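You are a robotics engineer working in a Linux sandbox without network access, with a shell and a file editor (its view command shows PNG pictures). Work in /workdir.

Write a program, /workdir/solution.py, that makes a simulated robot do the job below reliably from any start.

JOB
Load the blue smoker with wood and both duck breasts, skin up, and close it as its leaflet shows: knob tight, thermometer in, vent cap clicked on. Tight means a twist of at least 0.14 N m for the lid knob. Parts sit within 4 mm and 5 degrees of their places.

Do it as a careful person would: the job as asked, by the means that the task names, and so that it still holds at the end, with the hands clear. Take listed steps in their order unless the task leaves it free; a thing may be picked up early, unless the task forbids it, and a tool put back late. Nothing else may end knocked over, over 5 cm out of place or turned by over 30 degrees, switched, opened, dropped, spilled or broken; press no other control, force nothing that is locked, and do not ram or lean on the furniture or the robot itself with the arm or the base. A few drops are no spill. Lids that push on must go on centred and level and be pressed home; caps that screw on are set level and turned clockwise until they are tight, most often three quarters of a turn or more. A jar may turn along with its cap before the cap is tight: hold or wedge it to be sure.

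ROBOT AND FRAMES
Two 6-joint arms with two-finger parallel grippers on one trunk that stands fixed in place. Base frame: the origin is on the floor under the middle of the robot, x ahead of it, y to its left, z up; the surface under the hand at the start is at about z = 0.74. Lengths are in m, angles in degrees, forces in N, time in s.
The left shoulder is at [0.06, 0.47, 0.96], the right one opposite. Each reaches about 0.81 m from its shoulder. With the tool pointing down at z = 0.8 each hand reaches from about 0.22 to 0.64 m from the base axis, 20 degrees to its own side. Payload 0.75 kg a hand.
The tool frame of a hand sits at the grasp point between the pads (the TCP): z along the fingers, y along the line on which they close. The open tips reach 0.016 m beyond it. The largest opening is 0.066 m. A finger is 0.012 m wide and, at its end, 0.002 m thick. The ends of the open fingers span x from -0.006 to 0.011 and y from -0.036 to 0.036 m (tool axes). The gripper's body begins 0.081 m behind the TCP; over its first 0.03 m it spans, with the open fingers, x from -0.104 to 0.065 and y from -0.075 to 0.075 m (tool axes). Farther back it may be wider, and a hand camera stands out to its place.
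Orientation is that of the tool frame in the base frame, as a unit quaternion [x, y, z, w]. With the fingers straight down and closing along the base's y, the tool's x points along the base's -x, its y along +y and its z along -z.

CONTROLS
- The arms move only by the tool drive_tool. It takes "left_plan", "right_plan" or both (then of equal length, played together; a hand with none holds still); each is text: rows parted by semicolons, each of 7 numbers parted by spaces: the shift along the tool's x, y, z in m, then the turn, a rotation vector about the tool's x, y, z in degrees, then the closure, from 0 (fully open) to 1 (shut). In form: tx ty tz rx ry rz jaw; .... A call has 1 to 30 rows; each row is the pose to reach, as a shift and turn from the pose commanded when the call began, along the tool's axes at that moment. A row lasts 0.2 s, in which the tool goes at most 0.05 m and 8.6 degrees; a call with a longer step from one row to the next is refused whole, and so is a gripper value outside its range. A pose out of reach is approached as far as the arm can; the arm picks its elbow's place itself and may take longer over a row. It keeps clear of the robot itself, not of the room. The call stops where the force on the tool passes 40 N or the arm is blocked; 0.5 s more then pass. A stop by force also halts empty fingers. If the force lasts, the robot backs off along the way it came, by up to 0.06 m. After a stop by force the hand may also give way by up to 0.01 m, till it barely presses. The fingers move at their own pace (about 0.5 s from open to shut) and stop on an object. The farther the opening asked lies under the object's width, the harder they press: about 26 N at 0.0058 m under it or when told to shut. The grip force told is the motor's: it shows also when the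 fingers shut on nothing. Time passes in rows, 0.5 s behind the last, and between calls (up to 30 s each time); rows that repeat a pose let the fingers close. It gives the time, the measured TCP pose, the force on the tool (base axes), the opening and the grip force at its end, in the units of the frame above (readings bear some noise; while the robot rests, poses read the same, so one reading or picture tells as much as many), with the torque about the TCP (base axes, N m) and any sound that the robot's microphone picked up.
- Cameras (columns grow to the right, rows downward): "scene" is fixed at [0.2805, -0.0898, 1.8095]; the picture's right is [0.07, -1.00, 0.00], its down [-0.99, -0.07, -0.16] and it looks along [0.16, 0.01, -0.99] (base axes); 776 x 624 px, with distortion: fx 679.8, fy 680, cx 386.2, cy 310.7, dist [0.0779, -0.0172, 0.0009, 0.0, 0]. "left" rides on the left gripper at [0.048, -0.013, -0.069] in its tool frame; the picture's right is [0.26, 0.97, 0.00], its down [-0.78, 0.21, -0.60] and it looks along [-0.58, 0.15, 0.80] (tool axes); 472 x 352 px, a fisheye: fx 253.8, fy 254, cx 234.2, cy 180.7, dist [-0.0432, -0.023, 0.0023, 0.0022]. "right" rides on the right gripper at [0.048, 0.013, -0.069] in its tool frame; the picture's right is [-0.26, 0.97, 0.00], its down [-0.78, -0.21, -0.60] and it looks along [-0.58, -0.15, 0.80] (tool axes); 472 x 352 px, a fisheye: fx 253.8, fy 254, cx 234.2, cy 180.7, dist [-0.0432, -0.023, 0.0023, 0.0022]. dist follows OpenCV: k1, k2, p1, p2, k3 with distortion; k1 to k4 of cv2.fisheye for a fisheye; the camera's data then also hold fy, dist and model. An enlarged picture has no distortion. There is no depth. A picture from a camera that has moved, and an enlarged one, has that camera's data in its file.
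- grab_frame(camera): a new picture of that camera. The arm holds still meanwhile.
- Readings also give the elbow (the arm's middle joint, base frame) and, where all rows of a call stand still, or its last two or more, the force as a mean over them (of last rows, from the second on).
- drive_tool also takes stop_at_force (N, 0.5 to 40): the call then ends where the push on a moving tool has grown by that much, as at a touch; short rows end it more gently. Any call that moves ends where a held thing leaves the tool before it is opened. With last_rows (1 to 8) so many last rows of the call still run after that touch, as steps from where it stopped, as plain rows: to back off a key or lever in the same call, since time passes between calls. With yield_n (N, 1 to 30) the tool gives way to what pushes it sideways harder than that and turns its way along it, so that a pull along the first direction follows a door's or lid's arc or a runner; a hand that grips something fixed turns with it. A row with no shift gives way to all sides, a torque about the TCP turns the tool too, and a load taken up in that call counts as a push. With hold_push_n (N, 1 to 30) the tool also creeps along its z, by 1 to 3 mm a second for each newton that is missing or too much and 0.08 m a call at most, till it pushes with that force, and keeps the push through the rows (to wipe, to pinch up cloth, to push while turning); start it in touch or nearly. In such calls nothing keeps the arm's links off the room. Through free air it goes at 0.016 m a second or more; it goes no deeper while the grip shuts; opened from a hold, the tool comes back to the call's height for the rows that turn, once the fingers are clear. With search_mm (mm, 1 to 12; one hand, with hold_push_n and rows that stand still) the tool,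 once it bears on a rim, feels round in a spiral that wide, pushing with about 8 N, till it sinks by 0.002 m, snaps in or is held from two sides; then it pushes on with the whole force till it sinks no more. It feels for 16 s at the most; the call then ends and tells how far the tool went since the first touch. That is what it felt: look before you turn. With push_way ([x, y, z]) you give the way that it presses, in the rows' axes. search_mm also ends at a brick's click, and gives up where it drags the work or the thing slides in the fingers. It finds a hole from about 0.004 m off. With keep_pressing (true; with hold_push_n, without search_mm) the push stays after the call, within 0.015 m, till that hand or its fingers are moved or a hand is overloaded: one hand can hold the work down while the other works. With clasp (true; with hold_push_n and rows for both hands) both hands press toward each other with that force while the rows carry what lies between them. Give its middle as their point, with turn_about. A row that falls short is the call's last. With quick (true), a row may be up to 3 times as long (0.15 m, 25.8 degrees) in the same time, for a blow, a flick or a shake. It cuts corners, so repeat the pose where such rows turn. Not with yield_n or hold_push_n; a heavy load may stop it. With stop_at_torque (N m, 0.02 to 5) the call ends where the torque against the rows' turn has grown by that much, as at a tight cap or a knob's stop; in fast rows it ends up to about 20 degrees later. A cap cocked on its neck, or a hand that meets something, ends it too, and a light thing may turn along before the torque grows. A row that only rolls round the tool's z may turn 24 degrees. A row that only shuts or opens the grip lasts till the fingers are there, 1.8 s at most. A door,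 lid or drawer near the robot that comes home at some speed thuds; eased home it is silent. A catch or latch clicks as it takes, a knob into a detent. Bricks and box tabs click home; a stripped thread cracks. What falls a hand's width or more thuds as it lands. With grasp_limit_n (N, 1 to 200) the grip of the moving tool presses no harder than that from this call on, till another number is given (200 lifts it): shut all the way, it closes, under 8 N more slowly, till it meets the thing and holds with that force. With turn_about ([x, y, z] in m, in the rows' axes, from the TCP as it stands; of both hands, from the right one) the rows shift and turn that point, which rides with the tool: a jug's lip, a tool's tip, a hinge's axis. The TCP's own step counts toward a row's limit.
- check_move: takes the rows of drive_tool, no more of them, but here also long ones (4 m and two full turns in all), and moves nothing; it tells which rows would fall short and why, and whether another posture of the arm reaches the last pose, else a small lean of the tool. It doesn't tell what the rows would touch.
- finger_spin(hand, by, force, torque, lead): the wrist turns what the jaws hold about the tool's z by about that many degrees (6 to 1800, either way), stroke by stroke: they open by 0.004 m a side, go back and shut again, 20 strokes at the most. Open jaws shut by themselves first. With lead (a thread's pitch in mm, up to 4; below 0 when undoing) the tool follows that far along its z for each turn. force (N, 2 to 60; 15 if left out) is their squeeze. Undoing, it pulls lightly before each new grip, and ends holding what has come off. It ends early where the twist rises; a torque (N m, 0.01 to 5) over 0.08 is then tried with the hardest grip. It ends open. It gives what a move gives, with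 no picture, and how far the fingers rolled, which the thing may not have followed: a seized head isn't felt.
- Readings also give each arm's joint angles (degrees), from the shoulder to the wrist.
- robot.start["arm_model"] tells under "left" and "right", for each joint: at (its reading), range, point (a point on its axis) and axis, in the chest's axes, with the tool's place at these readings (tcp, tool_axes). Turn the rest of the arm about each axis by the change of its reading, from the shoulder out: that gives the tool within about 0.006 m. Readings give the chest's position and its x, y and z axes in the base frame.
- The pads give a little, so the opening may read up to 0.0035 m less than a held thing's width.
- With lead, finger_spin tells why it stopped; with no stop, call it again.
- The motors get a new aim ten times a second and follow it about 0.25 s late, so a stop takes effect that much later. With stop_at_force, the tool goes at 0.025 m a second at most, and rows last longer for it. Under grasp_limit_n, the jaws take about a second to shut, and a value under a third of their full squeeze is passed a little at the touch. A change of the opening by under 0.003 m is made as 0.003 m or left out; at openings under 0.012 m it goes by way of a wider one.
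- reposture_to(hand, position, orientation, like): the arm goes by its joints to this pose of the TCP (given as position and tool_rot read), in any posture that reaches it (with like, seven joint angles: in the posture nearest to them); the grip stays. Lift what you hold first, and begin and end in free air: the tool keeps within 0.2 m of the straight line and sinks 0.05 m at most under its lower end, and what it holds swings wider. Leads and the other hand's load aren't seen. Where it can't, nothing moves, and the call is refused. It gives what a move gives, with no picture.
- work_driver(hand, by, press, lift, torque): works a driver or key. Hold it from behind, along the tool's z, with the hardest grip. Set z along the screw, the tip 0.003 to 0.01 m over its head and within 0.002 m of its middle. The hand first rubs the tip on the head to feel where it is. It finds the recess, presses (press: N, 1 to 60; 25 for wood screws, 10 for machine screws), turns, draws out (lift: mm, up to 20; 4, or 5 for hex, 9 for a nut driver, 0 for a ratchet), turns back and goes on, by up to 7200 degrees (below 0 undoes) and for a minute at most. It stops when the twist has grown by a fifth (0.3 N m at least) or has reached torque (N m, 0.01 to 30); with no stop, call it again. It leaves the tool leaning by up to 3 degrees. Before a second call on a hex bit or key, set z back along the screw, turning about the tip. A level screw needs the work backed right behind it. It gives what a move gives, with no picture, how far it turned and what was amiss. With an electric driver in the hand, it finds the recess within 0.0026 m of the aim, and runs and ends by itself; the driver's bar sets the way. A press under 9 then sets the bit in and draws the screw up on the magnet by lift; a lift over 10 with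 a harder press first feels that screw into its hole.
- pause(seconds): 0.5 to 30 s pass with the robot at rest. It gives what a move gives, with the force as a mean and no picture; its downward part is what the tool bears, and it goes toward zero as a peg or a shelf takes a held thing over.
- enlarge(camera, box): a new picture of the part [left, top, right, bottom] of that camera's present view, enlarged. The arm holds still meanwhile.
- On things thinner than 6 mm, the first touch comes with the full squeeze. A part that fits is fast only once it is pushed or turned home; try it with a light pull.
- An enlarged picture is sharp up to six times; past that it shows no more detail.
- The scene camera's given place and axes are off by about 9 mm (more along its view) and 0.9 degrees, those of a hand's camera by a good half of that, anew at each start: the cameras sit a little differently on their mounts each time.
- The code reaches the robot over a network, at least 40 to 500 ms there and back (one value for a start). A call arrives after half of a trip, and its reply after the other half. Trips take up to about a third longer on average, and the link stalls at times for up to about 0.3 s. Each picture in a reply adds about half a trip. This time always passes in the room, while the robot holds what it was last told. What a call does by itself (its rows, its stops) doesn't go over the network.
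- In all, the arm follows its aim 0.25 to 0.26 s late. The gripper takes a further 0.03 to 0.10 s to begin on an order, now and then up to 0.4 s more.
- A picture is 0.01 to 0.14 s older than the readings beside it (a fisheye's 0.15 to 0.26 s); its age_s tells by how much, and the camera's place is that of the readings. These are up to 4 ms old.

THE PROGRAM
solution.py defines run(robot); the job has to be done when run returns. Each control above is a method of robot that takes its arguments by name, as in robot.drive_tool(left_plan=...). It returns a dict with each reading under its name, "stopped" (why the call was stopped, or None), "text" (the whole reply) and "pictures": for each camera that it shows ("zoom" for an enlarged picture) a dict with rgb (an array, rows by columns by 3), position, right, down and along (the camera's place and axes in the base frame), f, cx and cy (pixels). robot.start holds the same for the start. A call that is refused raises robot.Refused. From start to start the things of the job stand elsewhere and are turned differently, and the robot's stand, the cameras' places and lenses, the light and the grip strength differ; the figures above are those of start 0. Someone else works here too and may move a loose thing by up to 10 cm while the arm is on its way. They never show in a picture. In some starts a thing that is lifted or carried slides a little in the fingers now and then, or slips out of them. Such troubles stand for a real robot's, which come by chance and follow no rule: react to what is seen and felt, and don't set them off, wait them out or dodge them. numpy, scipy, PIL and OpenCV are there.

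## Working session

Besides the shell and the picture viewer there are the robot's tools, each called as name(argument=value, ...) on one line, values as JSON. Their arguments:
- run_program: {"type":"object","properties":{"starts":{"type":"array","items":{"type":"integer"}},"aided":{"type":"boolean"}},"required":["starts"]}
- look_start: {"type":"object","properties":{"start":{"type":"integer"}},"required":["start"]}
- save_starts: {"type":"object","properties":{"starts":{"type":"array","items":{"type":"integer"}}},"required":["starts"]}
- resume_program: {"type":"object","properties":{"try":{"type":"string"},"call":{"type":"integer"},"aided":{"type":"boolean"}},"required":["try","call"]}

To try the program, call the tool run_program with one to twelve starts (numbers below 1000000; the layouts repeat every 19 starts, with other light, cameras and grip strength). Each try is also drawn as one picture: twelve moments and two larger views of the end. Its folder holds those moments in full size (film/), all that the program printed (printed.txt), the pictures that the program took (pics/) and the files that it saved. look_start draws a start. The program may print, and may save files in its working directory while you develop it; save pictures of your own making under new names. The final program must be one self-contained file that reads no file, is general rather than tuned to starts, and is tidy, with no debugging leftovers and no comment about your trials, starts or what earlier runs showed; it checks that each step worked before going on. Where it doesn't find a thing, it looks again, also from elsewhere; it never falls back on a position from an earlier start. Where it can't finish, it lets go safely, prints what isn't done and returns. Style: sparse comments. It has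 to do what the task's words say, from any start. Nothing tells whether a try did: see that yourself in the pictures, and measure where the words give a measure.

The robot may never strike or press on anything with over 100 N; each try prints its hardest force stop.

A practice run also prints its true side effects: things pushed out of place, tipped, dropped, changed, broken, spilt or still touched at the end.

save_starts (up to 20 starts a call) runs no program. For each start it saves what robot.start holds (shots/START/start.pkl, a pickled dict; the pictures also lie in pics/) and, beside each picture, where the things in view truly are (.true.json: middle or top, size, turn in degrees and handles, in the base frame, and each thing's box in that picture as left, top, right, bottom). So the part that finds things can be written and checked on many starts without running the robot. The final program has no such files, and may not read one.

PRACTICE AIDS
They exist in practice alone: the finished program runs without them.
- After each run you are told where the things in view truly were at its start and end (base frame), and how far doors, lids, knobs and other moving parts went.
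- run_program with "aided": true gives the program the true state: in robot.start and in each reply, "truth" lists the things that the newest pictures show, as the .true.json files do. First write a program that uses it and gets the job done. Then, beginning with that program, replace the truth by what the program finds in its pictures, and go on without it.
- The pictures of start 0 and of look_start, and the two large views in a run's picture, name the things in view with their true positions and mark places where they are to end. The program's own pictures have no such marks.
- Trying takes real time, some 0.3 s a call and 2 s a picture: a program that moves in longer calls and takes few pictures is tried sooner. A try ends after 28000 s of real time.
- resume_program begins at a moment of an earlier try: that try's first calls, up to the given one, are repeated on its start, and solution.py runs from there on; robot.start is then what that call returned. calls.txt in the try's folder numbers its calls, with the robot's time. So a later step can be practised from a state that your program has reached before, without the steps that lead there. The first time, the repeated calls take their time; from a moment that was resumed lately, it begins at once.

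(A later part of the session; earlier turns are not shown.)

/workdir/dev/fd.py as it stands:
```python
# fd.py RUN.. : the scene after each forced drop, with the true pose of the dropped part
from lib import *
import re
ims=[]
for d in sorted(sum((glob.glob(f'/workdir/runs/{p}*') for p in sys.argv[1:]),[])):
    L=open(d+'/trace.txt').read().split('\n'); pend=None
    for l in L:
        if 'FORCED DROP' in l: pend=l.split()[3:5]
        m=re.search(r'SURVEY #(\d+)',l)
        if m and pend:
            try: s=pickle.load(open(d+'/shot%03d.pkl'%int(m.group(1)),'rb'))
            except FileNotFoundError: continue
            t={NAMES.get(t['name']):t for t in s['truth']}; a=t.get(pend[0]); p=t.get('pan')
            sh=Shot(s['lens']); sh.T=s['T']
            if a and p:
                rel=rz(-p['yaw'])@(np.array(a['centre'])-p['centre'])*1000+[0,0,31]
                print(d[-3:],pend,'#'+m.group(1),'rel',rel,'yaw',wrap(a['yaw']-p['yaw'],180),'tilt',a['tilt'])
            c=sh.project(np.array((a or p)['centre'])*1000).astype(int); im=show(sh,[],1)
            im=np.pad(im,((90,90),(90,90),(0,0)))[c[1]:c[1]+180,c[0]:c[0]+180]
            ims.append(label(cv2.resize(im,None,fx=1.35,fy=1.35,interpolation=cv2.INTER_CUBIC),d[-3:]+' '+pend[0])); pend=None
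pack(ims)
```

run_program(starts=[199,200,201,202,203,204,205,206,207,208,209,210], aided=true)

```text
start 199: the program ran to its end; ended at 2364 s after 1194 calls; force stops 0; side effects: none; picture: runs/062_start199/film.png
truly, at the start (base frame, m): smoker pan middle [0.587, 0.174, 0.771], turned -95.0 degrees; cherry wood block middle [0.433, -0.103, 0.748], turned 140.0 degrees; cherry wood block middle [0.326, 0.055, 0.748], turned 137.0 degrees; cherry wood block middle [0.339, -0.156, 0.748], turned -48.0 degrees; drip guard middle [0.582, -0.001, 0.758], turned -90.0 degrees; wire smoker grid middle [0.589, -0.149, 0.755], turned -91.0 degrees; cured duck breast middle [0.401, 0.362, 0.761], turned -106.0 degrees; cured duck breast middle [0.367, 0.222, 0.761], turned -102.0 degrees; smoker lid middle [0.605, 0.365, 0.766], turned -92.0 degrees; lid thermometer middle [0.431, 0.082, 0.772], turned -86.0 degrees; lid knob middle [0.287, -0.075, 0.754], turned -60.0 degrees; vent cap middle [0.434, 0.043, 0.788], turned 94.0 degrees; thermometer stand middle [0.432, 0.064, 0.76], turned -86.0 degrees; narrow meat board middle [0.384, 0.292, 0.744], turned -104.0 degrees; smoked duck chunk middle [0.449, -0.274, 0.762], turned 99.0 degrees; smoked duck chunk middle [0.523, -0.274, 0.762], turned 90.0 degrees
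truly, at the end (base frame, m): smoker pan middle [0.297, -0.002, 0.771], turned -90.0 degrees; smoker lid middle [0.298, -0.003, 0.821], turned -90.0 degrees; lid thermometer middle [0.381, -0.004, 0.835], turned -91.0 degrees; lid knob middle [0.298, -0.003, 0.849], turned -147.0 degrees; vent cap middle [0.228, -0.003, 0.844], turned 90.0 degrees
Setback: forced drop of the guard.
Setback: forced drop of the grid.
Setback: forced drop of the lid.
The duck is 7.7 mm and 0.5 degrees off its place.
The duck is 7.5 mm and 0.8 degrees off its place.
Setback: the knob is not where it was.
The smoker is loaded and closed.

start 200: the program ran to its end; ended at 1891 s after 1055 calls; force stops 0; side effects: none; picture: runs/062_start200/film.png
truly, at the start (base frame, m): smoker pan middle [0.593, 0.182, 0.771], turned -91.0 degrees; cherry wood block middle [0.465, -0.001, 0.748], turned 74.0 degrees; cherry wood block middle [0.325, 0.206, 0.748], turned -179.0 degrees; cherry wood block middle [0.452, -0.198, 0.748], turned -40.0 degrees; drip guard middle [0.599, 0.024, 0.758], turned -93.0 degrees; wire smoker grid middle [0.62, -0.139, 0.755], turned -95.0 degrees; cured duck breast middle [0.438, 0.34, 0.761], turned -93.0 degrees; cured duck breast middle [0.435, 0.196, 0.761], turned -89.0 degrees; smoker lid middle [0.603, 0.366, 0.766], turned -92.0 degrees; lid thermometer middle [0.389, 0.066, 0.772], turned -104.0 degrees; lid knob middle [0.373, -0.228, 0.754], turned -172.0 degrees; vent cap middle [0.379, 0.027, 0.788], turned 76.0 degrees; thermometer stand middle [0.384, 0.048, 0.76], turned -104.0 degrees; narrow meat board middle [0.436, 0.268, 0.744], turned -91.0 degrees; smoked duck chunk middle [0.449, -0.274, 0.762],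 turned 99.0 degrees; smoked duck chunk middle [0.523, -0.274, 0.762], turned 90.0 degrees
truly, at the end (base frame, m): smoker pan middle [0.302, 0.021, 0.771], turned -91.0 degrees; smoker lid middle [0.303, 0.02, 0.821], turned -91.0 degrees; lid thermometer middle [0.386, 0.019, 0.835], turned -91.0 degrees; lid knob middle [0.303, 0.02, 0.849], turned 96.0 degrees; vent cap middle [0.233, 0.021, 0.844], turned -13.0 degrees
Setback: forced drop of the guard.
Setback: forced drop of the grid.
Setback: forced drop of the lid.
The smoker is loaded and closed.

start 201: the program ran to its end; ended at 1839 s after 1091 calls; force stops 0; side effects: none; picture: runs/062_start201/film.png
truly, at the start (base frame, m): smoker pan middle [0.596, 0.059, 0.771], turned -92.0 degrees; cherry wood block middle [0.312, 0.049, 0.748], turned -174.0 degrees; cherry wood block middle [0.28, 0.0, 0.748], turned -4.0 degrees; cherry wood block middle [0.35, -0.242, 0.748], turned 172.0 degrees; drip guard middle [0.576, -0.1, 0.758], turned -99.0 degrees; wire smoker grid middle [0.549, -0.265, 0.755], turned -90.0 degrees; cured duck breast middle [0.419, 0.246, 0.761], turned -95.0 degrees; cured duck breast middle [0.411, 0.102, 0.761], turned -91.0 degrees; smoker lid middle [0.595, 0.245, 0.766], turned -77.0 degrees; lid thermometer middle [0.427, -0.014, 0.772], turned -92.0 degrees; lid knob middle [0.296, -0.327, 0.754], turned 75.0 degrees; vent cap middle [0.426, -0.054, 0.788], turned 88.0 degrees; narrow meat board middle [0.415, 0.174, 0.744], turned -93.0 degrees; thermometer stand middle [0.427, -0.032, 0.76], turned -92.0 degrees; smoked duck chunk middle [0.449, -0.374, 0.762], turned 99.0 degrees; smoked duck chunk middle [0.523, -0.374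, 0.762], turned 90.0 degrees
truly, at the end (base frame, m): smoker pan middle [0.3, -0.049, 0.771], turned -89.0 degrees; smoker lid middle [0.301, -0.048, 0.821], turned -89.0 degrees; lid thermometer middle [0.384, -0.047, 0.835], turned -156.0 degrees; lid knob middle [0.301, -0.048, 0.849], turned -23.0 degrees; vent cap middle [0.231, -0.049, 0.844], turned 71.0 degrees
Setback: the right arm stopped: stopped in row 14 (right hand): the held thing left the tool; the commanded pose is now the measured one.
Setback: forced drop of the guard.
Setback: forced drop of the grid.
Setback: forced drop of the lid.
The smoker is loaded and closed.

start 202: the program ran to its end; ended at 1867 s after 1123 calls; force stops 0; side effects: none; picture: runs/062_start202/film.png
truly, at the start (base frame, m): smoker pan middle [0.605, 0.167, 0.771], turned -89.0 degrees; cherry wood block middle [0.369, -0.054, 0.748], turned 169.0 degrees; cherry wood block middle [0.405, -0.194, 0.748], turned -90.0 degrees; cherry wood block middle [0.34, -0.269, 0.748], turned 113.0 degrees; drip guard middle [0.604, 0.016, 0.758], turned -91.0 degrees; wire smoker grid middle [0.615, -0.156, 0.755], turned -95.0 degrees; cured duck breast middle [0.382, 0.371, 0.761], turned -84.0 degrees; cured duck breast middle [0.403, 0.228, 0.761], turned -80.0 degrees; smoker lid middle [0.594, 0.33, 0.766], turned -84.0 degrees; lid thermometer middle [0.457, 0.04, 0.772], turned -93.0 degrees; lid knob middle [0.275, 0.119, 0.754], turned 153.0 degrees; vent cap middle [0.455, 0.0, 0.788], turned 87.0 degrees; thermometer stand middle [0.456, 0.022, 0.76], turned -93.0 degrees; narrow meat board middle [0.392, 0.3, 0.744], turned -82.0 degrees; smoked duck chunk middle [0.449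, -0.274, 0.762], turned 99.0 degrees; smoked duck chunk middle [0.523, -0.274, 0.762], turned 90.0 degrees
truly, at the end (base frame, m): smoker pan middle [0.297, -0.002, 0.771], turned -90.0 degrees; drip guard middle [0.297, -0.002, 0.762], turned -90.0 degrees; wire smoker grid middle [0.296, -0.001, 0.801], turned -90.0 degrees; cured duck breast middle [0.343, -0.003, 0.803], turned -90.0 degrees; cured duck breast middle [0.25, -0.003, 0.803], turned -90.0 degrees; smoker lid middle [0.596, 0.33, 0.766], turned -84.0 degrees; lid thermometer middle [0.26, 0.268, 0.772], turned -89.0 degrees; lid knob middle [0.274, 0.117, 0.754], turned 155.0 degrees; vent cap middle [0.261, 0.228, 0.788], turned 91.0 degrees; thermometer stand middle [0.26, 0.25, 0.76], turned -89.0 degrees
Setback: forced drop of the guard.
Setback: forced drop of the grid.
Setback: forced drop of the lid.
Setback: the knob is not where it was.
Setback: the knob is not where it was.
Setback: the fingers closed to 0 mm on the knob.
Setback: the fingers closed to 0 mm on the knob.
Setback: no hand can move the knob.
Setback: the knob is not where it was.
Setback: no hand can move the knob.
Not done: put in the lid, put in the knob, put in the cap, put in the thermometer, tighten the knob, click the cap on, put the stand back.

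start 203: the program ran to its end; ended at 1937 s after 1155 calls; force stops 0; side effects: none; picture: runs/062_start203/film.png
truly, at the start (base frame, m): smoker pan middle [0.604, 0.157, 0.771], turned -88.0 degrees; cherry wood block middle [0.426, -0.151, 0.748], turned 155.0 degrees; cherry wood block middle [0.356, -0.145, 0.748], turned -119.0 degrees; cherry wood block middle [0.29, -0.219, 0.748], turned 53.0 degrees; drip guard middle [0.589, 0.012, 0.758], turned -91.0 degrees; wire smoker grid middle [0.618, -0.152, 0.755], turned -90.0 degrees; cured duck breast middle [0.383, 0.341, 0.761], turned -92.0 degrees; cured duck breast middle [0.382, 0.197, 0.761], turned -88.0 degrees; smoker lid middle [0.594, 0.328, 0.766], turned -98.0 degrees; lid thermometer middle [0.406, 0.074, 0.772], turned -60.0 degrees; lid knob middle [0.352, -0.046, 0.754], turned -124.0 degrees; vent cap middle [0.426, 0.039, 0.788], turned 120.0 degrees; narrow meat board middle [0.382, 0.269, 0.744], turned -90.0 degrees; thermometer stand middle [0.415, 0.058, 0.76], turned -60.0 degrees; smoked duck chunk middle [0.523, -0.274, 0.762], turned 90.0 degrees; smoked duck chunk middle [0.486, -0.326, 0.762], turned -81.0 degrees
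truly, at the end (base frame, m): smoker pan middle [0.297, -0.001, 0.771], turned -88.0 degrees; smoker lid middle [0.298, -0.002, 0.821], turned -88.0 degrees; lid thermometer middle [0.381, 0.0, 0.835], turned -89.0 degrees; lid knob middle [0.298, -0.002, 0.849], turned 131.0 degrees; vent cap middle [0.228, -0.004, 0.844], turned 92.0 degrees
Setback: forced drop of the guard.
The block is 12.1 mm and 5.6 degrees off its place.
The block is 7.1 mm and 2.9 degrees off its place.
The block is 7.0 mm and 1.3 degrees off its place.
Setback: forced drop of the grid.
Setback: forced drop of the lid.
The smoker is loaded and closed.

start 204: the program ran to its end; ended at 1693 s after 1062 calls; force stops 0; side effects: none; picture: runs/062_start204/film.png
truly, at the start (base frame, m): smoker pan middle [0.603, 0.168, 0.771], turned -93.0 degrees; cherry wood block middle [0.355, -0.147, 0.748], turned 88.0 degrees; cherry wood block middle [0.433, -0.037, 0.748], turned -65.0 degrees; cherry wood block middle [0.329, -0.257, 0.748], turned -77.0 degrees; drip guard middle [0.585, 0.006, 0.758], turned -95.0 degrees; wire smoker grid middle [0.57, -0.152, 0.755], turned -86.0 degrees; cured duck breast middle [0.399, 0.337, 0.761], turned -106.0 degrees; cured duck breast middle [0.365, 0.197, 0.761], turned -102.0 degrees; smoker lid middle [0.587, 0.355, 0.766], turned -92.0 degrees; lid thermometer middle [0.39, 0.077, 0.772], turned -61.0 degrees; lid knob middle [0.276, -0.031, 0.754], turned 84.0 degrees; vent cap middle [0.409, 0.042, 0.788], turned 119.0 degrees; narrow meat board middle [0.382, 0.267, 0.744], turned -104.0 degrees; thermometer stand middle [0.399, 0.062, 0.76], turned -61.0 degrees; smoked duck chunk middle [0.449, -0.274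, 0.762], turned 99.0 degrees; smoked duck chunk middle [0.523, -0.274, 0.762], turned 90.0 degrees
truly, at the end (base frame, m): smoker pan middle [0.301, -0.003, 0.771], turned -90.0 degrees; smoker lid middle [0.301, -0.004, 0.821], turned -90.0 degrees; lid thermometer middle [0.385, -0.004, 0.835], turned -90.0 degrees; lid knob middle [0.301, -0.004, 0.849], turned -54.0 degrees; vent cap middle [0.231, -0.004, 0.844], turned -3.0 degrees
Setback: the fingers meet something beside the guard.
Setback: forced drop of the guard.
Setback: forced drop of the grid.
Setback: forced drop of the lid.
The duck is 6.3 mm and 1.3 degrees off its place.
The smoker is loaded and closed.

start 205: the program ran to its end; ended at 2139 s after 1340 calls; force stops 0; side effects: none; picture: runs/062_start205/film.png
truly, at the start (base frame, m): smoker pan middle [0.599, 0.066, 0.771], turned -82.0 degrees; cherry wood block middle [0.312, -0.303, 0.748], turned 30.0 degrees; cherry wood block middle [0.396, -0.091, 0.748], turned -89.0 degrees; cherry wood block middle [0.353, -0.224, 0.748], turned 93.0 degrees; drip guard middle [0.615, -0.094, 0.758], turned -89.0 degrees; wire smoker grid middle [0.607, -0.253, 0.755], turned -90.0 degrees; cured duck breast middle [0.376, 0.236, 0.761], turned -83.0 degrees; cured duck breast middle [0.398, 0.094, 0.761], turned -79.0 degrees; smoker lid middle [0.597, 0.255, 0.766], turned -89.0 degrees; lid thermometer middle [0.466, -0.065, 0.772], turned -107.0 degrees; lid knob middle [0.368, -0.162, 0.754], turned -32.0 degrees; vent cap middle [0.455, -0.104, 0.788], turned 73.0 degrees; narrow meat board middle [0.387, 0.165, 0.744], turned -81.0 degrees; thermometer stand middle [0.461, -0.082, 0.76], turned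 -107.0 degrees; smoked duck chunk middle [0.449, -0.374, 0.762], turned 99.0 degrees
truly, at the end (base frame, m): smoker pan middle [0.295, -0.064, 0.771], turned -89.0 degrees; drip guard middle [0.295, -0.063, 0.762], turned -89.0 degrees; smoker lid middle [0.296, -0.063, 0.821], turned -89.0 degrees; lid thermometer middle [0.426, -0.238, 0.772], turned -90.0 degrees; lid knob middle [0.281, -0.198, 0.758], turned -43.0 degrees; vent cap middle [0.427, -0.277, 0.788], turned 90.0 degrees
Setback: forced drop of the guard.
Setback: forced drop of the grid.
The duck is 2.9 mm and 0.1 degrees off its place.
Setback: forced drop of the lid.
Setback: the knob is not where it was.
Setback: the knob is not where it was.
Setback: the knob is not where it was.
Setback: the knob is not where it was.
Setback: the knob is not where it was.
Setback: the fingers closed to 27 mm on the knob.
Setback: the knob is not where it was.
Not done: put in the knob, put in the cap, put in the thermometer, tighten the knob, click the cap on, put the stand back.

start 206: the program ran to its end; ended at 1656 s after 1084 calls; force stops 0; side effects: none; picture: runs/062_start206/film.png
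truly, at the start (base frame, m): smoker pan middle [0.606, 0.178, 0.771], turned -85.0 degrees; cherry wood block middle [0.413, -0.064, 0.748], turned 129.0 degrees; cherry wood block middle [0.328, -0.035, 0.748], turned 4.0 degrees; cherry wood block middle [0.327, -0.093, 0.748], turned 99.0 degrees; drip guard middle [0.6, 0.013, 0.758], turned -90.0 degrees; wire smoker grid middle [0.57, -0.133, 0.755], turned -92.0 degrees; cured duck breast middle [0.369, 0.344, 0.761], turned -85.0 degrees; cured duck breast middle [0.387, 0.201, 0.761], turned -81.0 degrees; smoker lid middle [0.597, 0.347, 0.766], turned -92.0 degrees; lid thermometer middle [0.418, 0.04, 0.772], turned -98.0 degrees; lid knob middle [0.289, 0.028, 0.754], turned 68.0 degrees; vent cap middle [0.413, 0.0, 0.788], turned 82.0 degrees; narrow meat board middle [0.378, 0.273, 0.744], turned -83.0 degrees; thermometer stand middle [0.416, 0.022, 0.76], turned -98.0 degrees; smoked duck chunk middle [0.449, -0.274, 0.762], turned 99.0 degrees; smoked duck chunk middle [0.523, -0.274, 0.762], turned 90.0 degrees
truly, at the end (base frame, m): smoker pan middle [0.302, 0.019, 0.771], turned -90.0 degrees; smoker lid middle [0.303, 0.018, 0.821], turned -90.0 degrees; lid thermometer middle [0.386, 0.018, 0.835], turned -91.0 degrees; lid knob middle [0.303, 0.018, 0.849], turned -47.0 degrees; vent cap middle [0.233, 0.019, 0.844], turned -1.0 degrees
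Setback: the stand stands otherwise than planned.
Setback: forced drop of the guard.
Setback: forced drop of the grid.
Setback: forced drop of the lid.
The duck is 4.9 mm and 0.5 degrees off its place.
The smoker is loaded and closed.

start 207: the program ran to its end; ended at 2014 s after 1400 calls; force stops 0; side effects: none; picture: runs/062_start207/film.png
truly, at the start (base frame, m): smoker pan middle [0.608, 0.077, 0.771], turned -90.0 degrees; cherry wood block middle [0.365, -0.125, 0.748], turned 10.0 degrees; cherry wood block middle [0.309, -0.303, 0.748], turned -113.0 degrees; cherry wood block middle [0.444, -0.17, 0.748], turned 41.0 degrees; drip guard middle [0.611, -0.098, 0.758], turned -81.0 degrees; wire smoker grid middle [0.616, -0.251, 0.755], turned 91.0 degrees; cured duck breast middle [0.358, 0.196, 0.761], turned -93.0 degrees; cured duck breast middle [0.356, 0.052, 0.761], turned -89.0 degrees; smoker lid middle [0.593, 0.253, 0.766], turned -99.0 degrees; lid thermometer middle [0.439, -0.046, 0.772], turned -99.0 degrees; lid knob middle [0.38, -0.258, 0.754], turned 130.0 degrees; vent cap middle [0.433, -0.086, 0.788], turned 81.0 degrees; narrow meat board middle [0.357, 0.124, 0.744], turned -91.0 degrees; thermometer stand middle [0.436, -0.064, 0.76], turned -99.0 degrees; smoked duck chunk middle [0.449, -0.374, 0.762], turned 99.0 degrees
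truly, at the end (base frame, m): smoker pan middle [0.297, -0.1, 0.771], turned -89.0 degrees; smoker lid middle [0.297, -0.099, 0.821], turned -89.0 degrees; lid thermometer middle [0.38, -0.097, 0.835], turned -90.0 degrees; lid knob middle [0.297, -0.099, 0.849], turned 59.0 degrees; vent cap middle [0.227, -0.1, 0.844], turned -6.0 degrees; thermometer stand middle [0.246, 0.039, 0.76], turned -94.0 degrees; narrow meat board middle [0.355, 0.125, 0.744], turned -92.0 degrees
Setback: the knob is not where it was.
The block is 2.7 mm and 0.9 degrees off its place.
Setback: the right arm stopped: stopped in row 8 (right hand): the held thing left the tool; the commanded pose is now the measured one.
Setback: forced drop of the guard.
Setback: forced drop of the grid.
The duck is 2.7 mm and 0.4 degrees off its place.
Setback: forced drop of the lid.
The duck is 3.3 mm and 1.4 degrees off its place.
Setback: the left arm stopped: stopped in row 15 (left hand): the held thing left the tool; the commanded pose is now the measured one.
Not done: put the stand back.

start 208: the program ran to its end; ended at 1841 s after 749 calls; force stops 0; side effects: none; picture: runs/062_start208/film.png
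truly, at the start (base frame, m): smoker pan middle [0.587, -0.032, 0.771], turned -92.0 degrees; cherry wood block middle [0.336, 0.023, 0.748], turned 103.0 degrees; cherry wood block middle [0.419, -0.367, 0.748], turned -87.0 degrees; cherry wood block middle [0.431, -0.259, 0.748], turned 137.0 degrees; drip guard middle [0.597, -0.188, 0.758], turned -90.0 degrees; wire smoker grid middle [0.587, -0.348, 0.755], turned -81.0 degrees; cured duck breast middle [0.431, 0.152, 0.761], turned -92.0 degrees; cured duck breast middle [0.431, 0.008, 0.761], turned -88.0 degrees; smoker lid middle [0.59, 0.167, 0.766], turned -85.0 degrees; lid thermometer middle [0.403, -0.147, 0.772], turned -126.0 degrees; lid knob middle [0.305, -0.259, 0.754], turned -52.0 degrees; vent cap middle [0.379, -0.179, 0.788], turned 54.0 degrees; narrow meat board middle [0.431, 0.08, 0.744], turned -90.0 degrees; thermometer stand middle [0.392, -0.162, 0.76], turned -126.0 degrees; smoked duck chunk middle [0.449, -0.474, 0.762], turned 99.0 degrees; smoked duck chunk middle [0.523, -0.474, 0.762], turned 90.0 degrees
truly, at the end (base frame, m): smoker pan middle [0.294, -0.145, 0.771], turned -90.0 degrees; cherry wood block middle [0.237, -0.145, 0.752], turned 89.0 degrees; cherry wood block middle [0.35, -0.145, 0.752], turned -91.0 degrees; drip guard middle [0.297, -0.183, 0.798], turned -103.0 degrees; wire smoker grid middle [0.587, -0.348, 0.755], turned -81.0 degrees; cured duck breast middle [0.431, 0.152, 0.761], turned -92.0 degrees; cured duck breast middle [0.431, 0.008, 0.761], turned -88.0 degrees; smoker lid middle [0.59, 0.167, 0.766], turned -85.0 degrees; lid thermometer middle [0.258, 0.045, 0.772], turned -90.0 degrees; lid knob middle [0.305, -0.259, 0.754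], turned -52.0 degrees; vent cap middle [0.258, 0.005, 0.788], turned 90.0 degrees; thermometer stand middle [0.258, 0.027, 0.76], turned -90.0 degrees
Setback: forced drop of the guard.
Setback: no hand can move the guard.
Setback: the pan is nowhere to be seen.
Setback: the pan is nowhere to be seen.
Setback: the pan is nowhere to be seen.
Setback: the pan is nowhere to be seen.
Setback: the pan is nowhere to be seen.
Not done: put in the guard, put in the grid, put in the duck, put in the duck, put in the lid, put in the knob, put in the cap, put in the thermometer, tighten the knob, click the cap on, put the stand back.

start 209: the program ran to its end; ended at 1441 s after 947 calls; force stops 0; side effects: none; picture: runs/062_start209/film.png
truly, at the start (base frame, m): smoker pan middle [0.594, -0.033, 0.771], turned -82.0 degrees; cherry wood block middle [0.305, -0.028, 0.748], turned -79.0 degrees; cherry wood block middle [0.445, -0.31, 0.748], turned 103.0 degrees; cherry wood block middle [0.44, -0.25, 0.748], turned 71.0 degrees; drip guard middle [0.597, -0.188, 0.758], turned -90.0 degrees; wire smoker grid middle [0.6, -0.352, 0.755], turned -81.0 degrees; cured duck breast middle [0.428, 0.173, 0.761], turned -94.0 degrees; cured duck breast middle [0.424, 0.029, 0.761], turned -90.0 degrees; smoker lid middle [0.596, 0.158, 0.766], turned -86.0 degrees; lid thermometer middle [0.384, -0.121, 0.772], turned -70.0 degrees; lid knob middle [0.378, -0.308, 0.754], turned 99.0 degrees; vent cap middle [0.397, -0.159, 0.788], turned 110.0 degrees; narrow meat board middle [0.426, 0.101, 0.744], turned -92.0 degrees; thermometer stand middle [0.39, -0.138, 0.76], turned -70.0 degrees
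truly, at the end (base frame, m): smoker pan middle [0.304, -0.124, 0.771], turned -91.0 degrees; smoker lid middle [0.304, -0.123, 0.821], turned -91.0 degrees; lid thermometer middle [0.388, -0.124, 0.835], turned -92.0 degrees; lid knob middle [0.304, -0.123, 0.849], turned 1.0 degrees; vent cap middle [0.234, -0.123, 0.844], turned 131.0 degrees
Setback: forced drop of the guard.
Setback: forced drop of the grid.
Setback: forced drop of the lid.
The smoker is loaded and closed.

start 210: the program ran to its end; ended at 2267 s after 1647 calls; force stops 0; side effects: none; picture: runs/062_start210/film.png
truly, at the start (base frame, m): smoker pan middle [0.591, 0.065, 0.771], turned -91.0 degrees; cherry wood block middle [0.47, -0.051, 0.748], turned 79.0 degrees; cherry wood block middle [0.352, -0.181, 0.748], turned 134.0 degrees; cherry wood block middle [0.369, -0.258, 0.748], turned -73.0 degrees; drip guard middle [0.602, -0.086, 0.758], turned -89.0 degrees; wire smoker grid middle [0.544, -0.238, 0.755], turned -87.0 degrees; cured duck breast middle [0.424, 0.248, 0.761], turned -104.0 degrees; cured duck breast middle [0.395, 0.107, 0.761], turned -100.0 degrees; smoker lid middle [0.589, 0.232, 0.766], turned -89.0 degrees; lid thermometer middle [0.398, -0.06, 0.772], turned -85.0 degrees; lid knob middle [0.295, -0.261, 0.754], turned 142.0 degrees; vent cap middle [0.402, -0.1, 0.788], turned 95.0 degrees; thermometer stand middle [0.4, -0.078, 0.76], turned -85.0 degrees; narrow meat board middle [0.409, 0.178, 0.744], turned -102.0 degrees; smoked duck chunk middle [0.449, -0.374, 0.762], turned 99.0 degrees; smoked duck chunk middle [0.523, -0.374, 0.762], turned 90.0 degrees
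truly, at the end (base frame, m): smoker pan middle [0.291, -0.052, 0.771], turned -90.0 degrees; smoker lid middle [0.291, -0.051, 0.821], turned -90.0 degrees; lid thermometer middle [0.374, -0.051, 0.835], turned -91.0 degrees; lid knob middle [0.291, -0.051, 0.849], turned -28.0 degrees; vent cap middle [0.221, -0.051, 0.844], turned 136.0 degrees
Setback: forced drop of the guard.
Setback: the guard is not seen in the hand.
Setback: the guard is not where it was.
Setback: the right hand bears on something.
Setback: the fingers meet something beside the guard.
Setback: the fingers meet something beside the guard.
The guard is 6.3 mm and 0.1 degrees off its place.
Setback: forced drop of the grid.
Setback: forced drop of the lid.
Setback: the left arm stopped: stopped in row 4 (left hand): the held thing left the tool; the commanded pose is now the measured one.
The duck is 5.6 mm and 1.0 degrees off its place.
Setback: the knob is not where it was.
The smoker is loaded and closed.
```

```bash
cd /workdir/dev; python3 fd.py 062; python3 fin.py 062; grep -n "FORCED\|!!!" ../runs/062_start20[28]/trace.txt | cut -c1-160
```

```text
199 ['guard', '28'] #128 rel [21. -6. 43.] yaw 0.0 tilt 19
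199 ['grid', '26'] #167 rel [ 9. 21. 77.] yaw -1.0 tilt 0
199 ['lid', '11'] #252 rel [-8.  9. 81.] yaw -1.0 tilt 3
200 ['guard', '69'] #119 rel [108.88   7.9   59.  ] yaw -90.0 tilt 31
200 ['grid', '82'] #160 rel [36.72 73.65 77.  ] yaw -1.0 tilt 0
200 ['lid', '64'] #225 rel [-51.9  51.1  72. ] yaw 8.0 tilt 30
201 ['guard', '97'] #145 rel [70.97 -2.24 58.  ] yaw -19.0 tilt 0
201 ['grid', '83'] #182 rel [221.33 246.17  15.  ] yaw -1.0 tilt 0
201 ['lid', '80'] #238 rel [-124.72   74.19   59.  ] yaw -29.0 tilt 26
202 ['guard', '124'] #138 rel [140.   3.  47.] yaw -39.0 tilt 35
202 ['grid', '48'] #185 rel [23. 43. 77.] yaw -1.0 tilt 0
202 ['lid', '87'] #248 rel [-90.  30.  59.] yaw -15.0 tilt 38
203 ['guard', '18'] #127 rel [46.1  5.2 53. ] yaw 0.0 tilt 15
203 ['grid', '83'] #196 rel [34.6  73.84 77.  ] yaw -1.0 tilt 0
203 ['lid', '114'] #255 rel [-78.3   78.78  71.  ] yaw 4.0 tilt 28
204 ['guard', '74'] #124 rel [113.  -4.  39.] yaw 0.0 tilt 23
204 ['grid', '111'] #176 rel [149. 271.  15.] yaw 4.0 tilt 0
204 ['lid', '128'] #226 rel [-113.   82.   59.] yaw -8.0 tilt 26
205 ['guard', '95'] #127 rel [125.05   1.82  47.  ] yaw -22.0 tilt 35
205 ['grid', '126'] #215 rel [ 63.73 155.91  54.  ] yaw -2.0 tilt 24
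205 ['lid', '77'] #431 rel [-122.55   84.15   59.  ] yaw -25.0 tilt 26
206 ['guard', '70'] #123 rel [109.  -9.  40.] yaw -3.0 tilt 23
206 ['grid', '29'] #172 rel [12. 26. 77.] yaw 0.0 tilt 0
206 ['lid', '75'] #233 rel [-62.  43.  70.] yaw -1.0 tilt 33
207 ['guard', '123'] #175 rel [124.84 -10.18  47.  ] yaw -27.0 tilt 35
207 ['grid', '89'] #220 rel [39.44 82.32 77.  ] yaw 0.0 tilt 0
207 ['lid', '144'] #300 rel [-130.69   76.29   59.  ] yaw -6.0 tilt 26
208 ['guard', '37'] #98 rel [38.  3. 58.] yaw -13.0 tilt 0
209 ['guard', '19'] #102 rel [ 8. -2. 61.] yaw 14.0 tilt 23
209 ['grid', '44'] #139 rel [227. 298.  15.] yaw 9.0 tilt 0
209 ['lid', '105'] #195 rel [-111.  107.   59.] yaw -15.0 tilt 26
210 ['guard', '113'] #119 rel [149.  29.  41.] yaw 0.0 tilt 16
210 ['grid', '55'] #545 rel [32. 44. 77.] yaw -32.0 tilt 0
210 ['lid', '154'] #613 rel [-115.   72.   58.] yaw -7.0 tilt 25
062_start199 bl 1.0/0 bl 2.2/1 bl 1.0/0 gu 1.4/1 gr 1.5/1 du 1.3/1 du 2.1/0 kn 0.0/0 ca 0.5/0 th 1.2/1 stand 16/-1 tw [0.31]
062_start200 bl 1.0/0 bl 1.0/1 bl 1.0/0 gu 0.2/0 gr 1.5/0 du 1.4/0 du 2.3/0 kn 0.0/0 ca 0.5/0 th 0.7/0 stand 47/-18 tw [0.32]
062_start201 bl 2.3/0 bl 1.0/1 bl 2.2/0 gu 2.2/0 gr 1.5/0 du 0.7/0 du 0.7/0 kn 0.0/0 ca 1.1/0 th 0.7/67 stand 20/2 tw [0.31]
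062_start202 bl 1.4/1 bl 2.2/1 bl 2.0/0 gu 1.0/0 gr 2.3/0 du 1.3/0 du 1.2/0 stand 301/-4 tw []
062_start203 bl 0.2/0 bl 1.4/2 bl 2.2/0 gu 1.0/0 gr 1.1/1 du 1.7/1 du 0.9/1 kn 0.0/0 ca 0.6/0 th 1.1/1 stand 17/17 tw [0.34]
062_start204 bl 0.2/1 bl 2.0/1 bl 1.0/1 gu 0.2/0 gr 1.1/0 du 1.2/0 du 1.5/0 kn 0.0/0 ca 0.5/0 th 0.9/0 stand 33/18 tw [0.31]
062_start205 bl 1.4/1 bl 0.2/0 bl 0.2/1 gu 1.0/0 gr 1.5/0 du 2.0/1 du 1.4/0 stand 176/-17 tw []
062_start206 bl 1.0/1 bl 1.0/0 bl 1.0/0 gu 1.0/0 gr 1.1/0 du 1.8/1 du 1.5/0 kn 0.0/0 ca 0.5/0 th 0.6/1 stand 36/-12 tw [0.32]
062_start207 bl 1.4/1 bl 0.2/1 bl 1.4/1 gu 1.0/0 gr 2.3/0 du 1.1/0 du 2.7/1 kn 0.0/0 ca 1.3/0 th 0.8/1 stand 216/-5 tw [0.37]
062_start208 bl 0.2/1 bl 1.0/1 bl 1.0/1 stand 232/-36 tw []
062_start209 bl 1.0/0 bl 1.0/0 bl 2.0/0 gu 0.2/1 gr 1.1/0 du 1.3/1 du 1.5/0 kn 0.0/0 ca 0.5/0 th 1.0/1 stand 39/21 tw [0.34]
062_start210 bl 0.2/1 bl 1.4/1 bl 1.0/1 gu 1.0/0 gr 1.1/0 du 2.0/0 du 1.2/0 kn 0.0/0 ca 1.1/0 th 0.6/1 stand 22/9 tw [0.32]
../runs/062_start202/trace.txt:1390:437 FORCED DROP guard 124 [ 303.  -128.9  851.1]
../runs/062_start202/trace.txt:1393:439 !!! forced drop of the guard 
../runs/062_start202/trace.txt:2339:575 FORCED DROP grid 48 [342.4 -28.4 828.1]
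../runs/062_start202/trace.txt:2342:577 !!! forced drop of the grid 
../runs/062_start202/trace.txt:3124:772 FORCED DROP lid 87 [358.   59.4 843. ]
../runs/062_start202/trace.txt:3127:774 !!! forced drop of the lid 
../runs/062_start202/trace.txt:3868:854 !!! the knob is not where it was 
../runs/062_start202/trace.txt:3910:865 !!! the knob is not where it was 
../runs/062_start202/trace.txt:3975:885 !!! the fingers closed to 0 mm on the knob 
../runs/062_start202/trace.txt:4611:1009 !!! the fingers closed to 0 mm on the knob 
../runs/062_start202/trace.txt:4724:1042 !!! no hand can move the knob 
../runs/062_start202/trace.txt:4947:1083 !!! the knob is not where it was 
../runs/062_start202/trace.txt:5176:1123 !!! no hand can move the knob 
../runs/062_start208/trace.txt:935:294 FORCED DROP guard 37 [ 299.1 -185.5  853. ]
../runs/062_start208/trace.txt:938:296 !!! forced drop of the guard 
../runs/062_start208/trace.txt:2150:379 !!! no hand can move the guard 
../runs/062_start208/trace.txt:2961:449 !!! the pan is nowhere to be seen 
../runs/062_start208/trace.txt:3775:524 !!! the pan is nowhere to be seen 
../runs/062_start208/trace.txt:4615:599 !!! the pan is nowhere to be seen 
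../runs/062_start208/trace.txt:5421:674 !!! the pan is nowhere to be seen 
../runs/062_start208/trace.txt:6233:749 !!! the pan is nowhere to be seen 
```

View /workdir/dev/v.png

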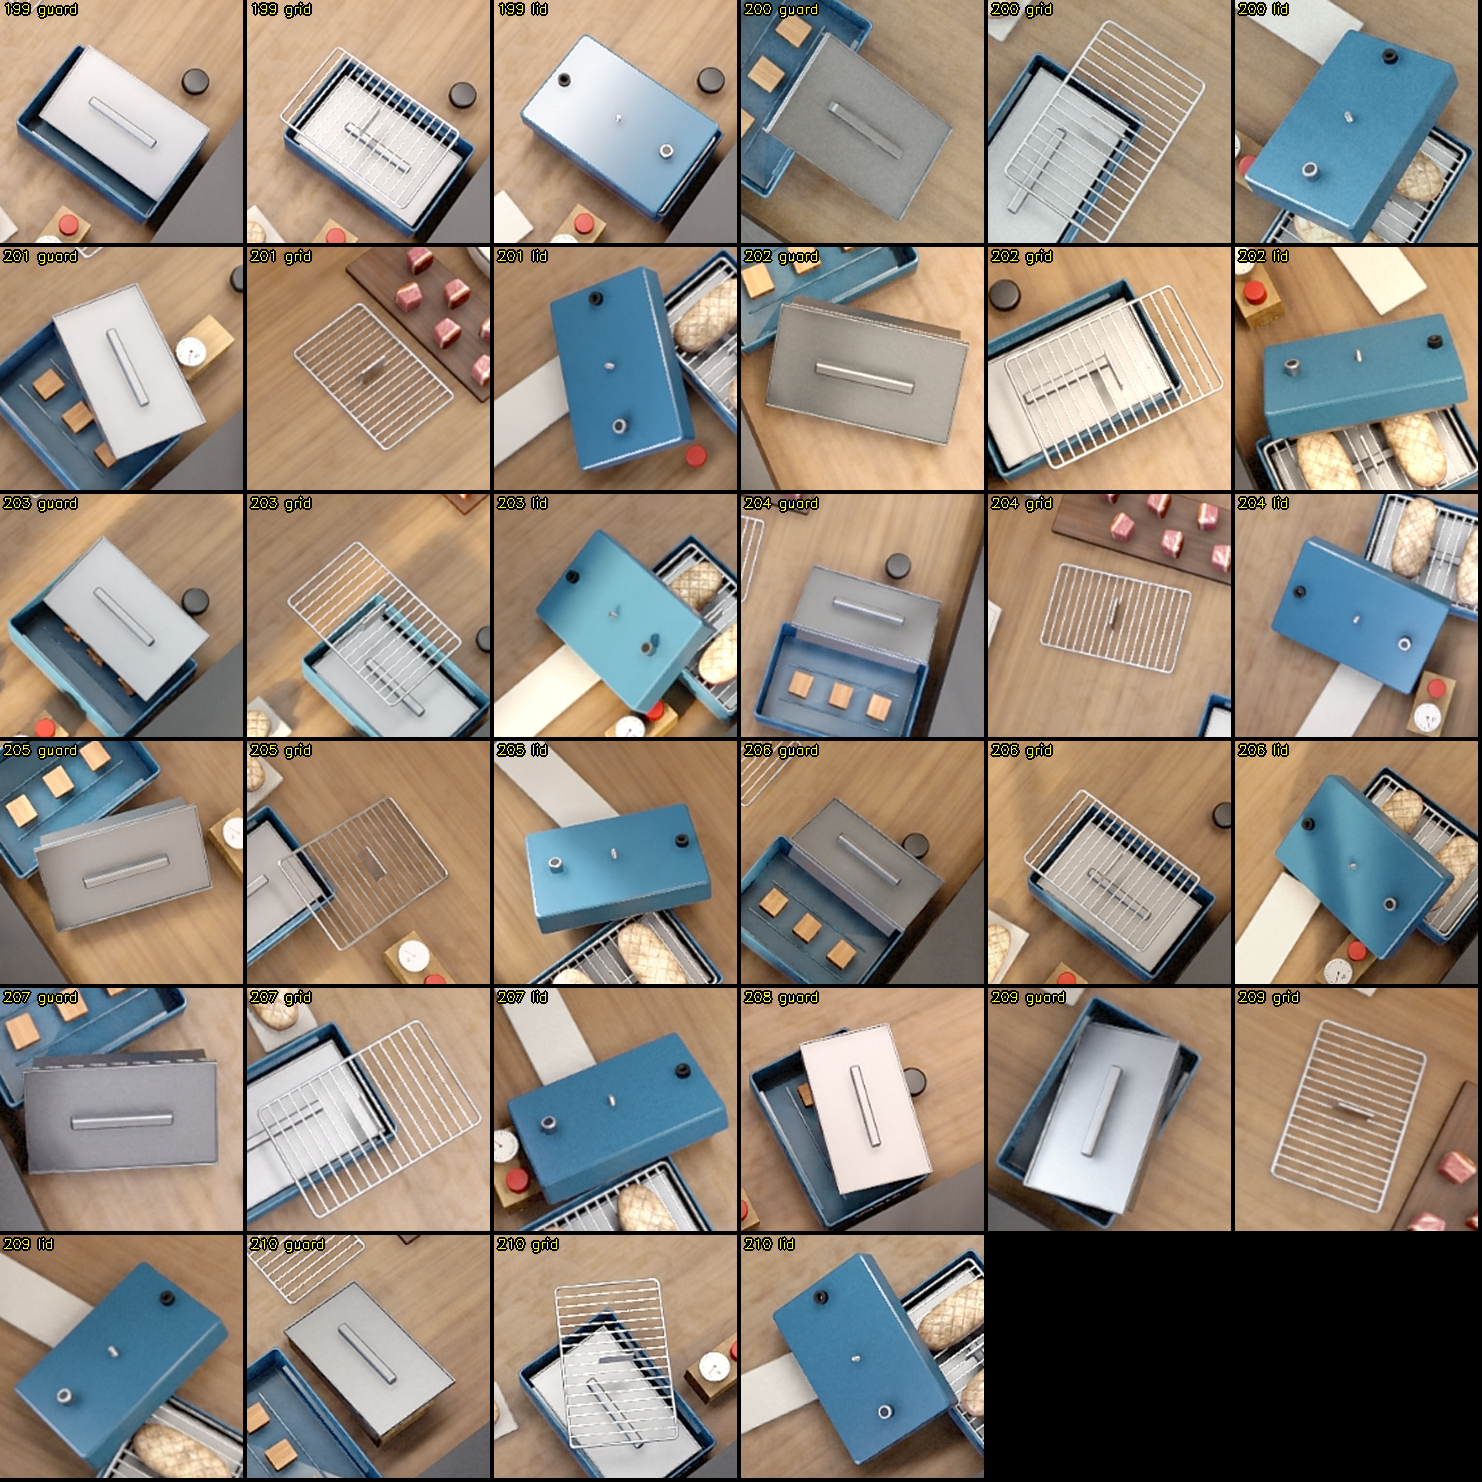

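```bash
cd /workdir/dev; grep -n "dial\|GRASP therm\|INSPECT therm\|AUDIT therm\|STATE\|zoom #" ../runs/062_start201/trace.txt | tail -50 | cut -c1-170
```

```text
3008:961   AUDIT thermometer vs lid err [ 0.6 -1.7 -2.5] yaw 0.6 tilt est 0.2 true 1 true rel [-2.  81.  65.5] yaw 0.0
3019:966   dial -0.1
3023:966   AUDIT thermometer vs lid err [ 1.  -1.3 -2.7] yaw -0.1 tilt est 0.3 true 1 true rel [-1.  83.  57.5] yaw 0.0
3046:974   dial 46.2
3047:974   AUDIT thermometer vs lid err [-0.2 -1.8 -0.7] yaw -46.9 tilt est 0.2 true 4 true rel [ 0.  83.  14.5] yaw 46.0
3054:978 zoom #303
3057:978   dial 46.2
3058:978 INSPECT thermometer 0.75 [ 0.5 81.5 14. ] 1.9 0.0
3059:978   AUDIT thermometer vs lid err [-1.5 -0.8  0.3] yaw -0.8 tilt est 0.2 true 0 true rel [ 0.  83.  13.5] yaw 46.0
3060:978 STATE []
3061:978 GRASP thermometer right (0, 0, 8) [381.7 -52.1 809. ]
3077:983   dial 0.5
3084:985   dial 0.3
3100:991   dial -1.0
3101:991   AUDIT thermometer vs world err [ 2.1 -3.6  0.5] yaw -1.3 tilt est 0.2 true 0 
3113:999 zoom #309
3117:999   dial 59.5
3118:999 INSPECT thermometer 0.69 [ 0.6 82.6 13.9] 0.9 0.0
3119:999   AUDIT thermometer vs lid err [-0.3 -0.8  0.3] yaw 59.4 tilt est 0.2 true 0 true rel [ 1.4 83.  13.5] yaw 0.0
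3120:999 STATE []
3121:999 GRASP thermometer right (0, 0, 8) [382.8 -52.  809. ]
3137:1004   dial -58.5
3145:1006   dial -58.6
3159:1011   dial -58.0
3160:1011   AUDIT thermometer vs world err [ 1.3 -4.5  0.3] yaw 58.2 tilt est 0.2 true 0 
3172:1019 zoom #315
3175:1019   dial 8.7
3176:1019 INSPECT thermometer 0.74 [-0.7 83.5 13.9] 0.7 0.0
3177:1019   AUDIT thermometer vs lid err [ 0.6 -1.4  0.2] yaw 67.6 tilt est 0.2 true 0 true rel [-0.6 83.  13.5] yaw -59.0
3178:1019 STATE []
3179:1019 GRASP thermometer right (0, 0, 8) [383.6 -50.5 808.8]
3194:1024   dial -67.5
3202:1026   dial -67.2
3220:1033   dial -66.9
3221:1033   AUDIT thermometer vs world err [-0.2 -3.8  0.3] yaw 66.5 tilt est 0.2 true 0 
3233:1041 zoom #321
3236:1041   dial -144.2
3237:1041 INSPECT thermometer 0.73 [-0.9 83.1 13.8] 0.9 0.0
3238:1041   AUDIT thermometer vs lid err [ 0.2 -0.2  0.1] yaw -77.3 tilt est 0.2 true 0 true rel [ 0.4 83.  13.5] yaw -67.0
3239:1041 STATE []
3316:1076 zoom #330
3319:1076   dial -176.0
3320:1076 INSPECT thermometer 0.75 [-0.9 82.9 13.8] 1.0 0.0
3321:1076   AUDIT thermometer vs lid err [-0.  -0.2  0.2] yaw -73.2 tilt est 0.2 true 0 true rel [ 0.4 83.  13.5] yaw -67.0
3322:1076 STATE []
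3352:1091 zoom #336
3356:1091   dial -14.2
3357:1091 INSPECT thermometer 0.71 [-0.9 82.8 13.8] 1.1 0.0
3358:1091   AUDIT thermometer vs lid err [-0.2 -0.2  0.2] yaw -87.5 tilt est 0.2 true 0 true rel [ 0.4 83.  13.5] yaw -67.0
3359:1091 STATE []
```

```bash
cd /workdir/dev; sed -n 938,1400p ../runs/062_start208/trace.txt | grep -v "^[0-9]*   fit" | awk '/    as/ && $0 ~ / -0.04 ->/ {next} {print}' | cut -c1-170 | head -70
```

```text
296 !!! forced drop of the guard 
297 play right 5 dev [-0.2  0.3  0.6 -0.1 -0.1 -0.1] F [-1.4 -2.9  2. ] w 0.0 {'grasp_limit_n': 200} 
298 play right 5 dev [-0.2  0.3  0.5 -0.1 -0.1 -0.1] F [-1.3 -1.6  1.2] w 0.0 {'grasp_limit_n': 200} 
299 play right 3 dev [-0.2  0.4  0.5 -0.  -0.1 -0. ] F [-4.4 -3.8 -0.9] w 19.0 {'grasp_limit_n': 200} 
300 jump right [  20. -200. 1030.] q [ 97.6 -15.8 112.6   3.1  84.1   7. ] miss [ 0.   0.3 -0.   0.  -0.1  0.2] 
301 SURVEY #98
301 FIND guard area [(0.75, array([ 306., -190.]), 0), (0.25, array([ 250., -136.]), 0), (0.22, array([364., -94.]), 0), (0.22, array([ 242., -218.]), 0)]
302 zoom #99
302    as 0 [ 306.  -190.   743.1] None False 0.66 -> [ 304.2 -191.6  754.4] 5
302    as 0 [ 306.5 -190.6  740. ] None False 0.51 -> [ 305.7 -193.8  746.9] 6
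302    as 0 [ 305.4 -189.3  802.1] None False 0.61 -> [ 295.2 -177.6  798.7] 7
302    as 0 [ 305.4 -189.3  802.1] None False 0.61 -> [ 295.2 -177.6  798.7] 7
302    as 0 [ 304.5 -188.2  752. ] None False 0.84 -> [ 301.7 -187.5  766.6] 1
302    as 17 [ 303.2 -193.5  752.8] None False 0.78 -> [ 302.6 -189.5  761.1] 3
302    as 17 [ 305.8 -183.   752.8] None False 0.87 -> [ 301.5 -187.2  767.5] 1
302    as 0 [ 301.4 -184.6  770. ] None False 0.87 -> [ 300.5 -185.9  772.5] 0
302    as 17 [ 300.1 -189.9  770.8] None False 0.87 -> [ 300.9 -186.4  770.5] 1
302    as 17 [ 302.8 -179.4  770.8] None False 0.87 -> [ 300.5 -185.9  772.7] 0
302    as 33 [ 299.  -194.4  773. ] None False 0.58 -> [ 300.3 -194.9  774.3] 19
302    as 33 [ 303.9 -174.9  773. ] None False 0.87 -> [ 300.4 -185.8  773.2] 1
302    as 17 [ 296.2 -183.3  770.8] None False 0.87 -> [ 300.5 -185.9  772.7] 0
302    as 17 [ 306.7 -185.9  770.8] None False 0.87 -> [ 300.5 -185.9  772.5] 0
302    as 0 [ 298.4 -181.   788. ] None False 0.85 -> [ 299.6 -184.1  778.6] 2
302    as 17 [ 297.1 -186.3  788.8] None False 0.87 -> [ 299.8 -184.4  777.5] 1
302    as 17 [ 299.7 -175.8  788.8] None False 0.81 -> [ 298.9 -182.9  782.2] 3
302    as 33 [ 296.  -190.8  791. ] None False 0.6 -> [ 295.  -192.5  790.2] 22
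302    as 33 [ 300.8 -171.3  791. ] None False 0.67 -> [ 297.6 -181.   787.9] 4
302    as 17 [ 293.1 -179.7  788.8] None False 0.83 -> [ 299.2 -183.5  780.6] 2
302    as 17 [ 303.6 -182.3  788.8] None False 0.82 -> [ 299.  -183.1  781.7] 3
302    as 0 [ 295.3 -177.4  806. ] None False 0.68 -> [ 293.9 -179.5  800.9] 5
302    as 17 [ 296.7 -172.2  806.8] None False 0.6 -> [ 293.5 -175.8  805. ] 8
302    as 33 [ 292.9 -187.2  809. ] None False 0.51 -> [ 290.6 -190.1  808.5] 26
302    as 33 [ 297.8 -167.7  809. ] None False 0.61 -> [ 293.1 -175.1  807.2] 9
302    as 17 [ 290.1 -176.1  806.8] None False 0.7 -> [ 293.7 -179.3  801.8] 6
302    as 17 [ 300.6 -178.8  806.8] None False 0.62 -> [ 294.1 -176.1  804. ] 8
302   AUDIT guard vs world err [ 3.8 -3.5 -9. ] yaw -0.1 tilt est 0.5 true 0 
302 MERIT guard 0.7 0.33
303 zoom #100
303 FIND pan area [(0.61, array([ 298., -148.]), 0), (0.58, array([288.,  -8.]), 0), (0.38, array([ 260., -222.]), 0), (0.34, array([370., -28.]), 0)]
304 zoom #101
304    as 0 [ 288.6 -138.3  797. ] None False 0.41 -> [ 283.8 -142.4  799.3] 3
304    as 0 [ 298. -148.  740.] None False 0.04 -> [ 297.  -150.2  740.3] 3
304    as 11 [ 292.5 -142.3  802.1] None False 0.39 -> [ 283.5 -142.9  802.3] 4
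304    as 11 [ 292.5 -142.3  802. ] None False 0.39 -> [ 283.5 -142.9  802.4] 4
305 zoom #102
305    as 23 [287.2  -7.7 789.4] None False 0.4 -> [269.4 -12.5 788.7] 27
305    as 25 [287.2  -7.7 789. ] None False 0.4 -> [269.3 -12.5 788.8] 27
306 zoom #103
307 zoom #104
307 FIND pan area [(0.61, array([ 298., -148.]), 0), (0.58, array([288.,  -8.]), 0), (0.41, array([234., 390.]), 0), (0.4, array([ 470., -358.]), 0)]
308 zoom #105
308    as 0 [ 288.6 -138.3  797. ] None False 0.42 -> [ 283.7 -142.5  799.5] 3
308    as 0 [ 298. -148.  740.] None False 0.04 -> [ 297.2 -150.3  740.1] 3
309 zoom #106
309    as 25 [287.2  -7.7 789. ] None False 0.4 -> [269.5 -12.5 788.3] 27
310 zoom #107
311 zoom #108
311    as 0 [ 470. -358.  740.] None True 0.0 -> [ 470. -358.  740.] 0
311 MERIT pan 0 0.33
312 jump right [ 200. -200.  980.] q [ 57.2  -5.4 112.1  10.1  78.5  54.9] miss [ 0.1 -0.3 -0.2 -0.1  0.   0. ] 
313 play right 3 dev [ 0.1  0.1  0.6 -0.3  0.1  0.1] F [-4.3 -5.2  0.6] w 66.1 {'grasp_limit_n': 200} 
314 look right #109 at [ 201.6 -198.3  982.4] q [ 57.1  -5.6 111.9  10.   78.2  55.2]
314 FIND pan area [(0.55, array([ 296., -170.]), 0), (0.4, array([254., -78.]), 0), (0.38, array([324., -36.]), 0), (0.35, array([ 254., -280.]), 0)]
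314 FIND pan area [(0.55, array([ 296., -170.]), 0), (0.4, array([254., -78.]), 0), (0.38, array([324., -36.]), 0), (0.36, array([ 252., -350.]), 0)]
314 MERIT pan 0 0.33
315 jump right [  20. -200. 1030.] q [ 97.7 -15.8 112.5   3.   84.1   7.2] miss [-0.1  0.2  0.  -0.  -0.1 -0.1] 
316 jump right [ 320. -200.  980.] q [42.3  8.5 95.   8.6 83.2 40.7] miss [-0.  -0.4 -0.   0.1 -0.1  0. ] 
317 play right 3 dev [ 0.   0.1  0.7 -0.   0.1 -0.3] F [-7.8 -6.9 -1. ] w 66.1 {'grasp_limit_n': 200} 
318 look right #110 at [ 321.  -199.1  982.5] q [42.2  8.2 94.9  8.8 83.  40.7]
318 FIND pan area [(0.49, array([ 294., -168.]), 0), (0.44, array([310., -10.]), 0), (0.31, array([ 208., -158.]), 0), (0.3, array([210., -42.]), 0)]
```

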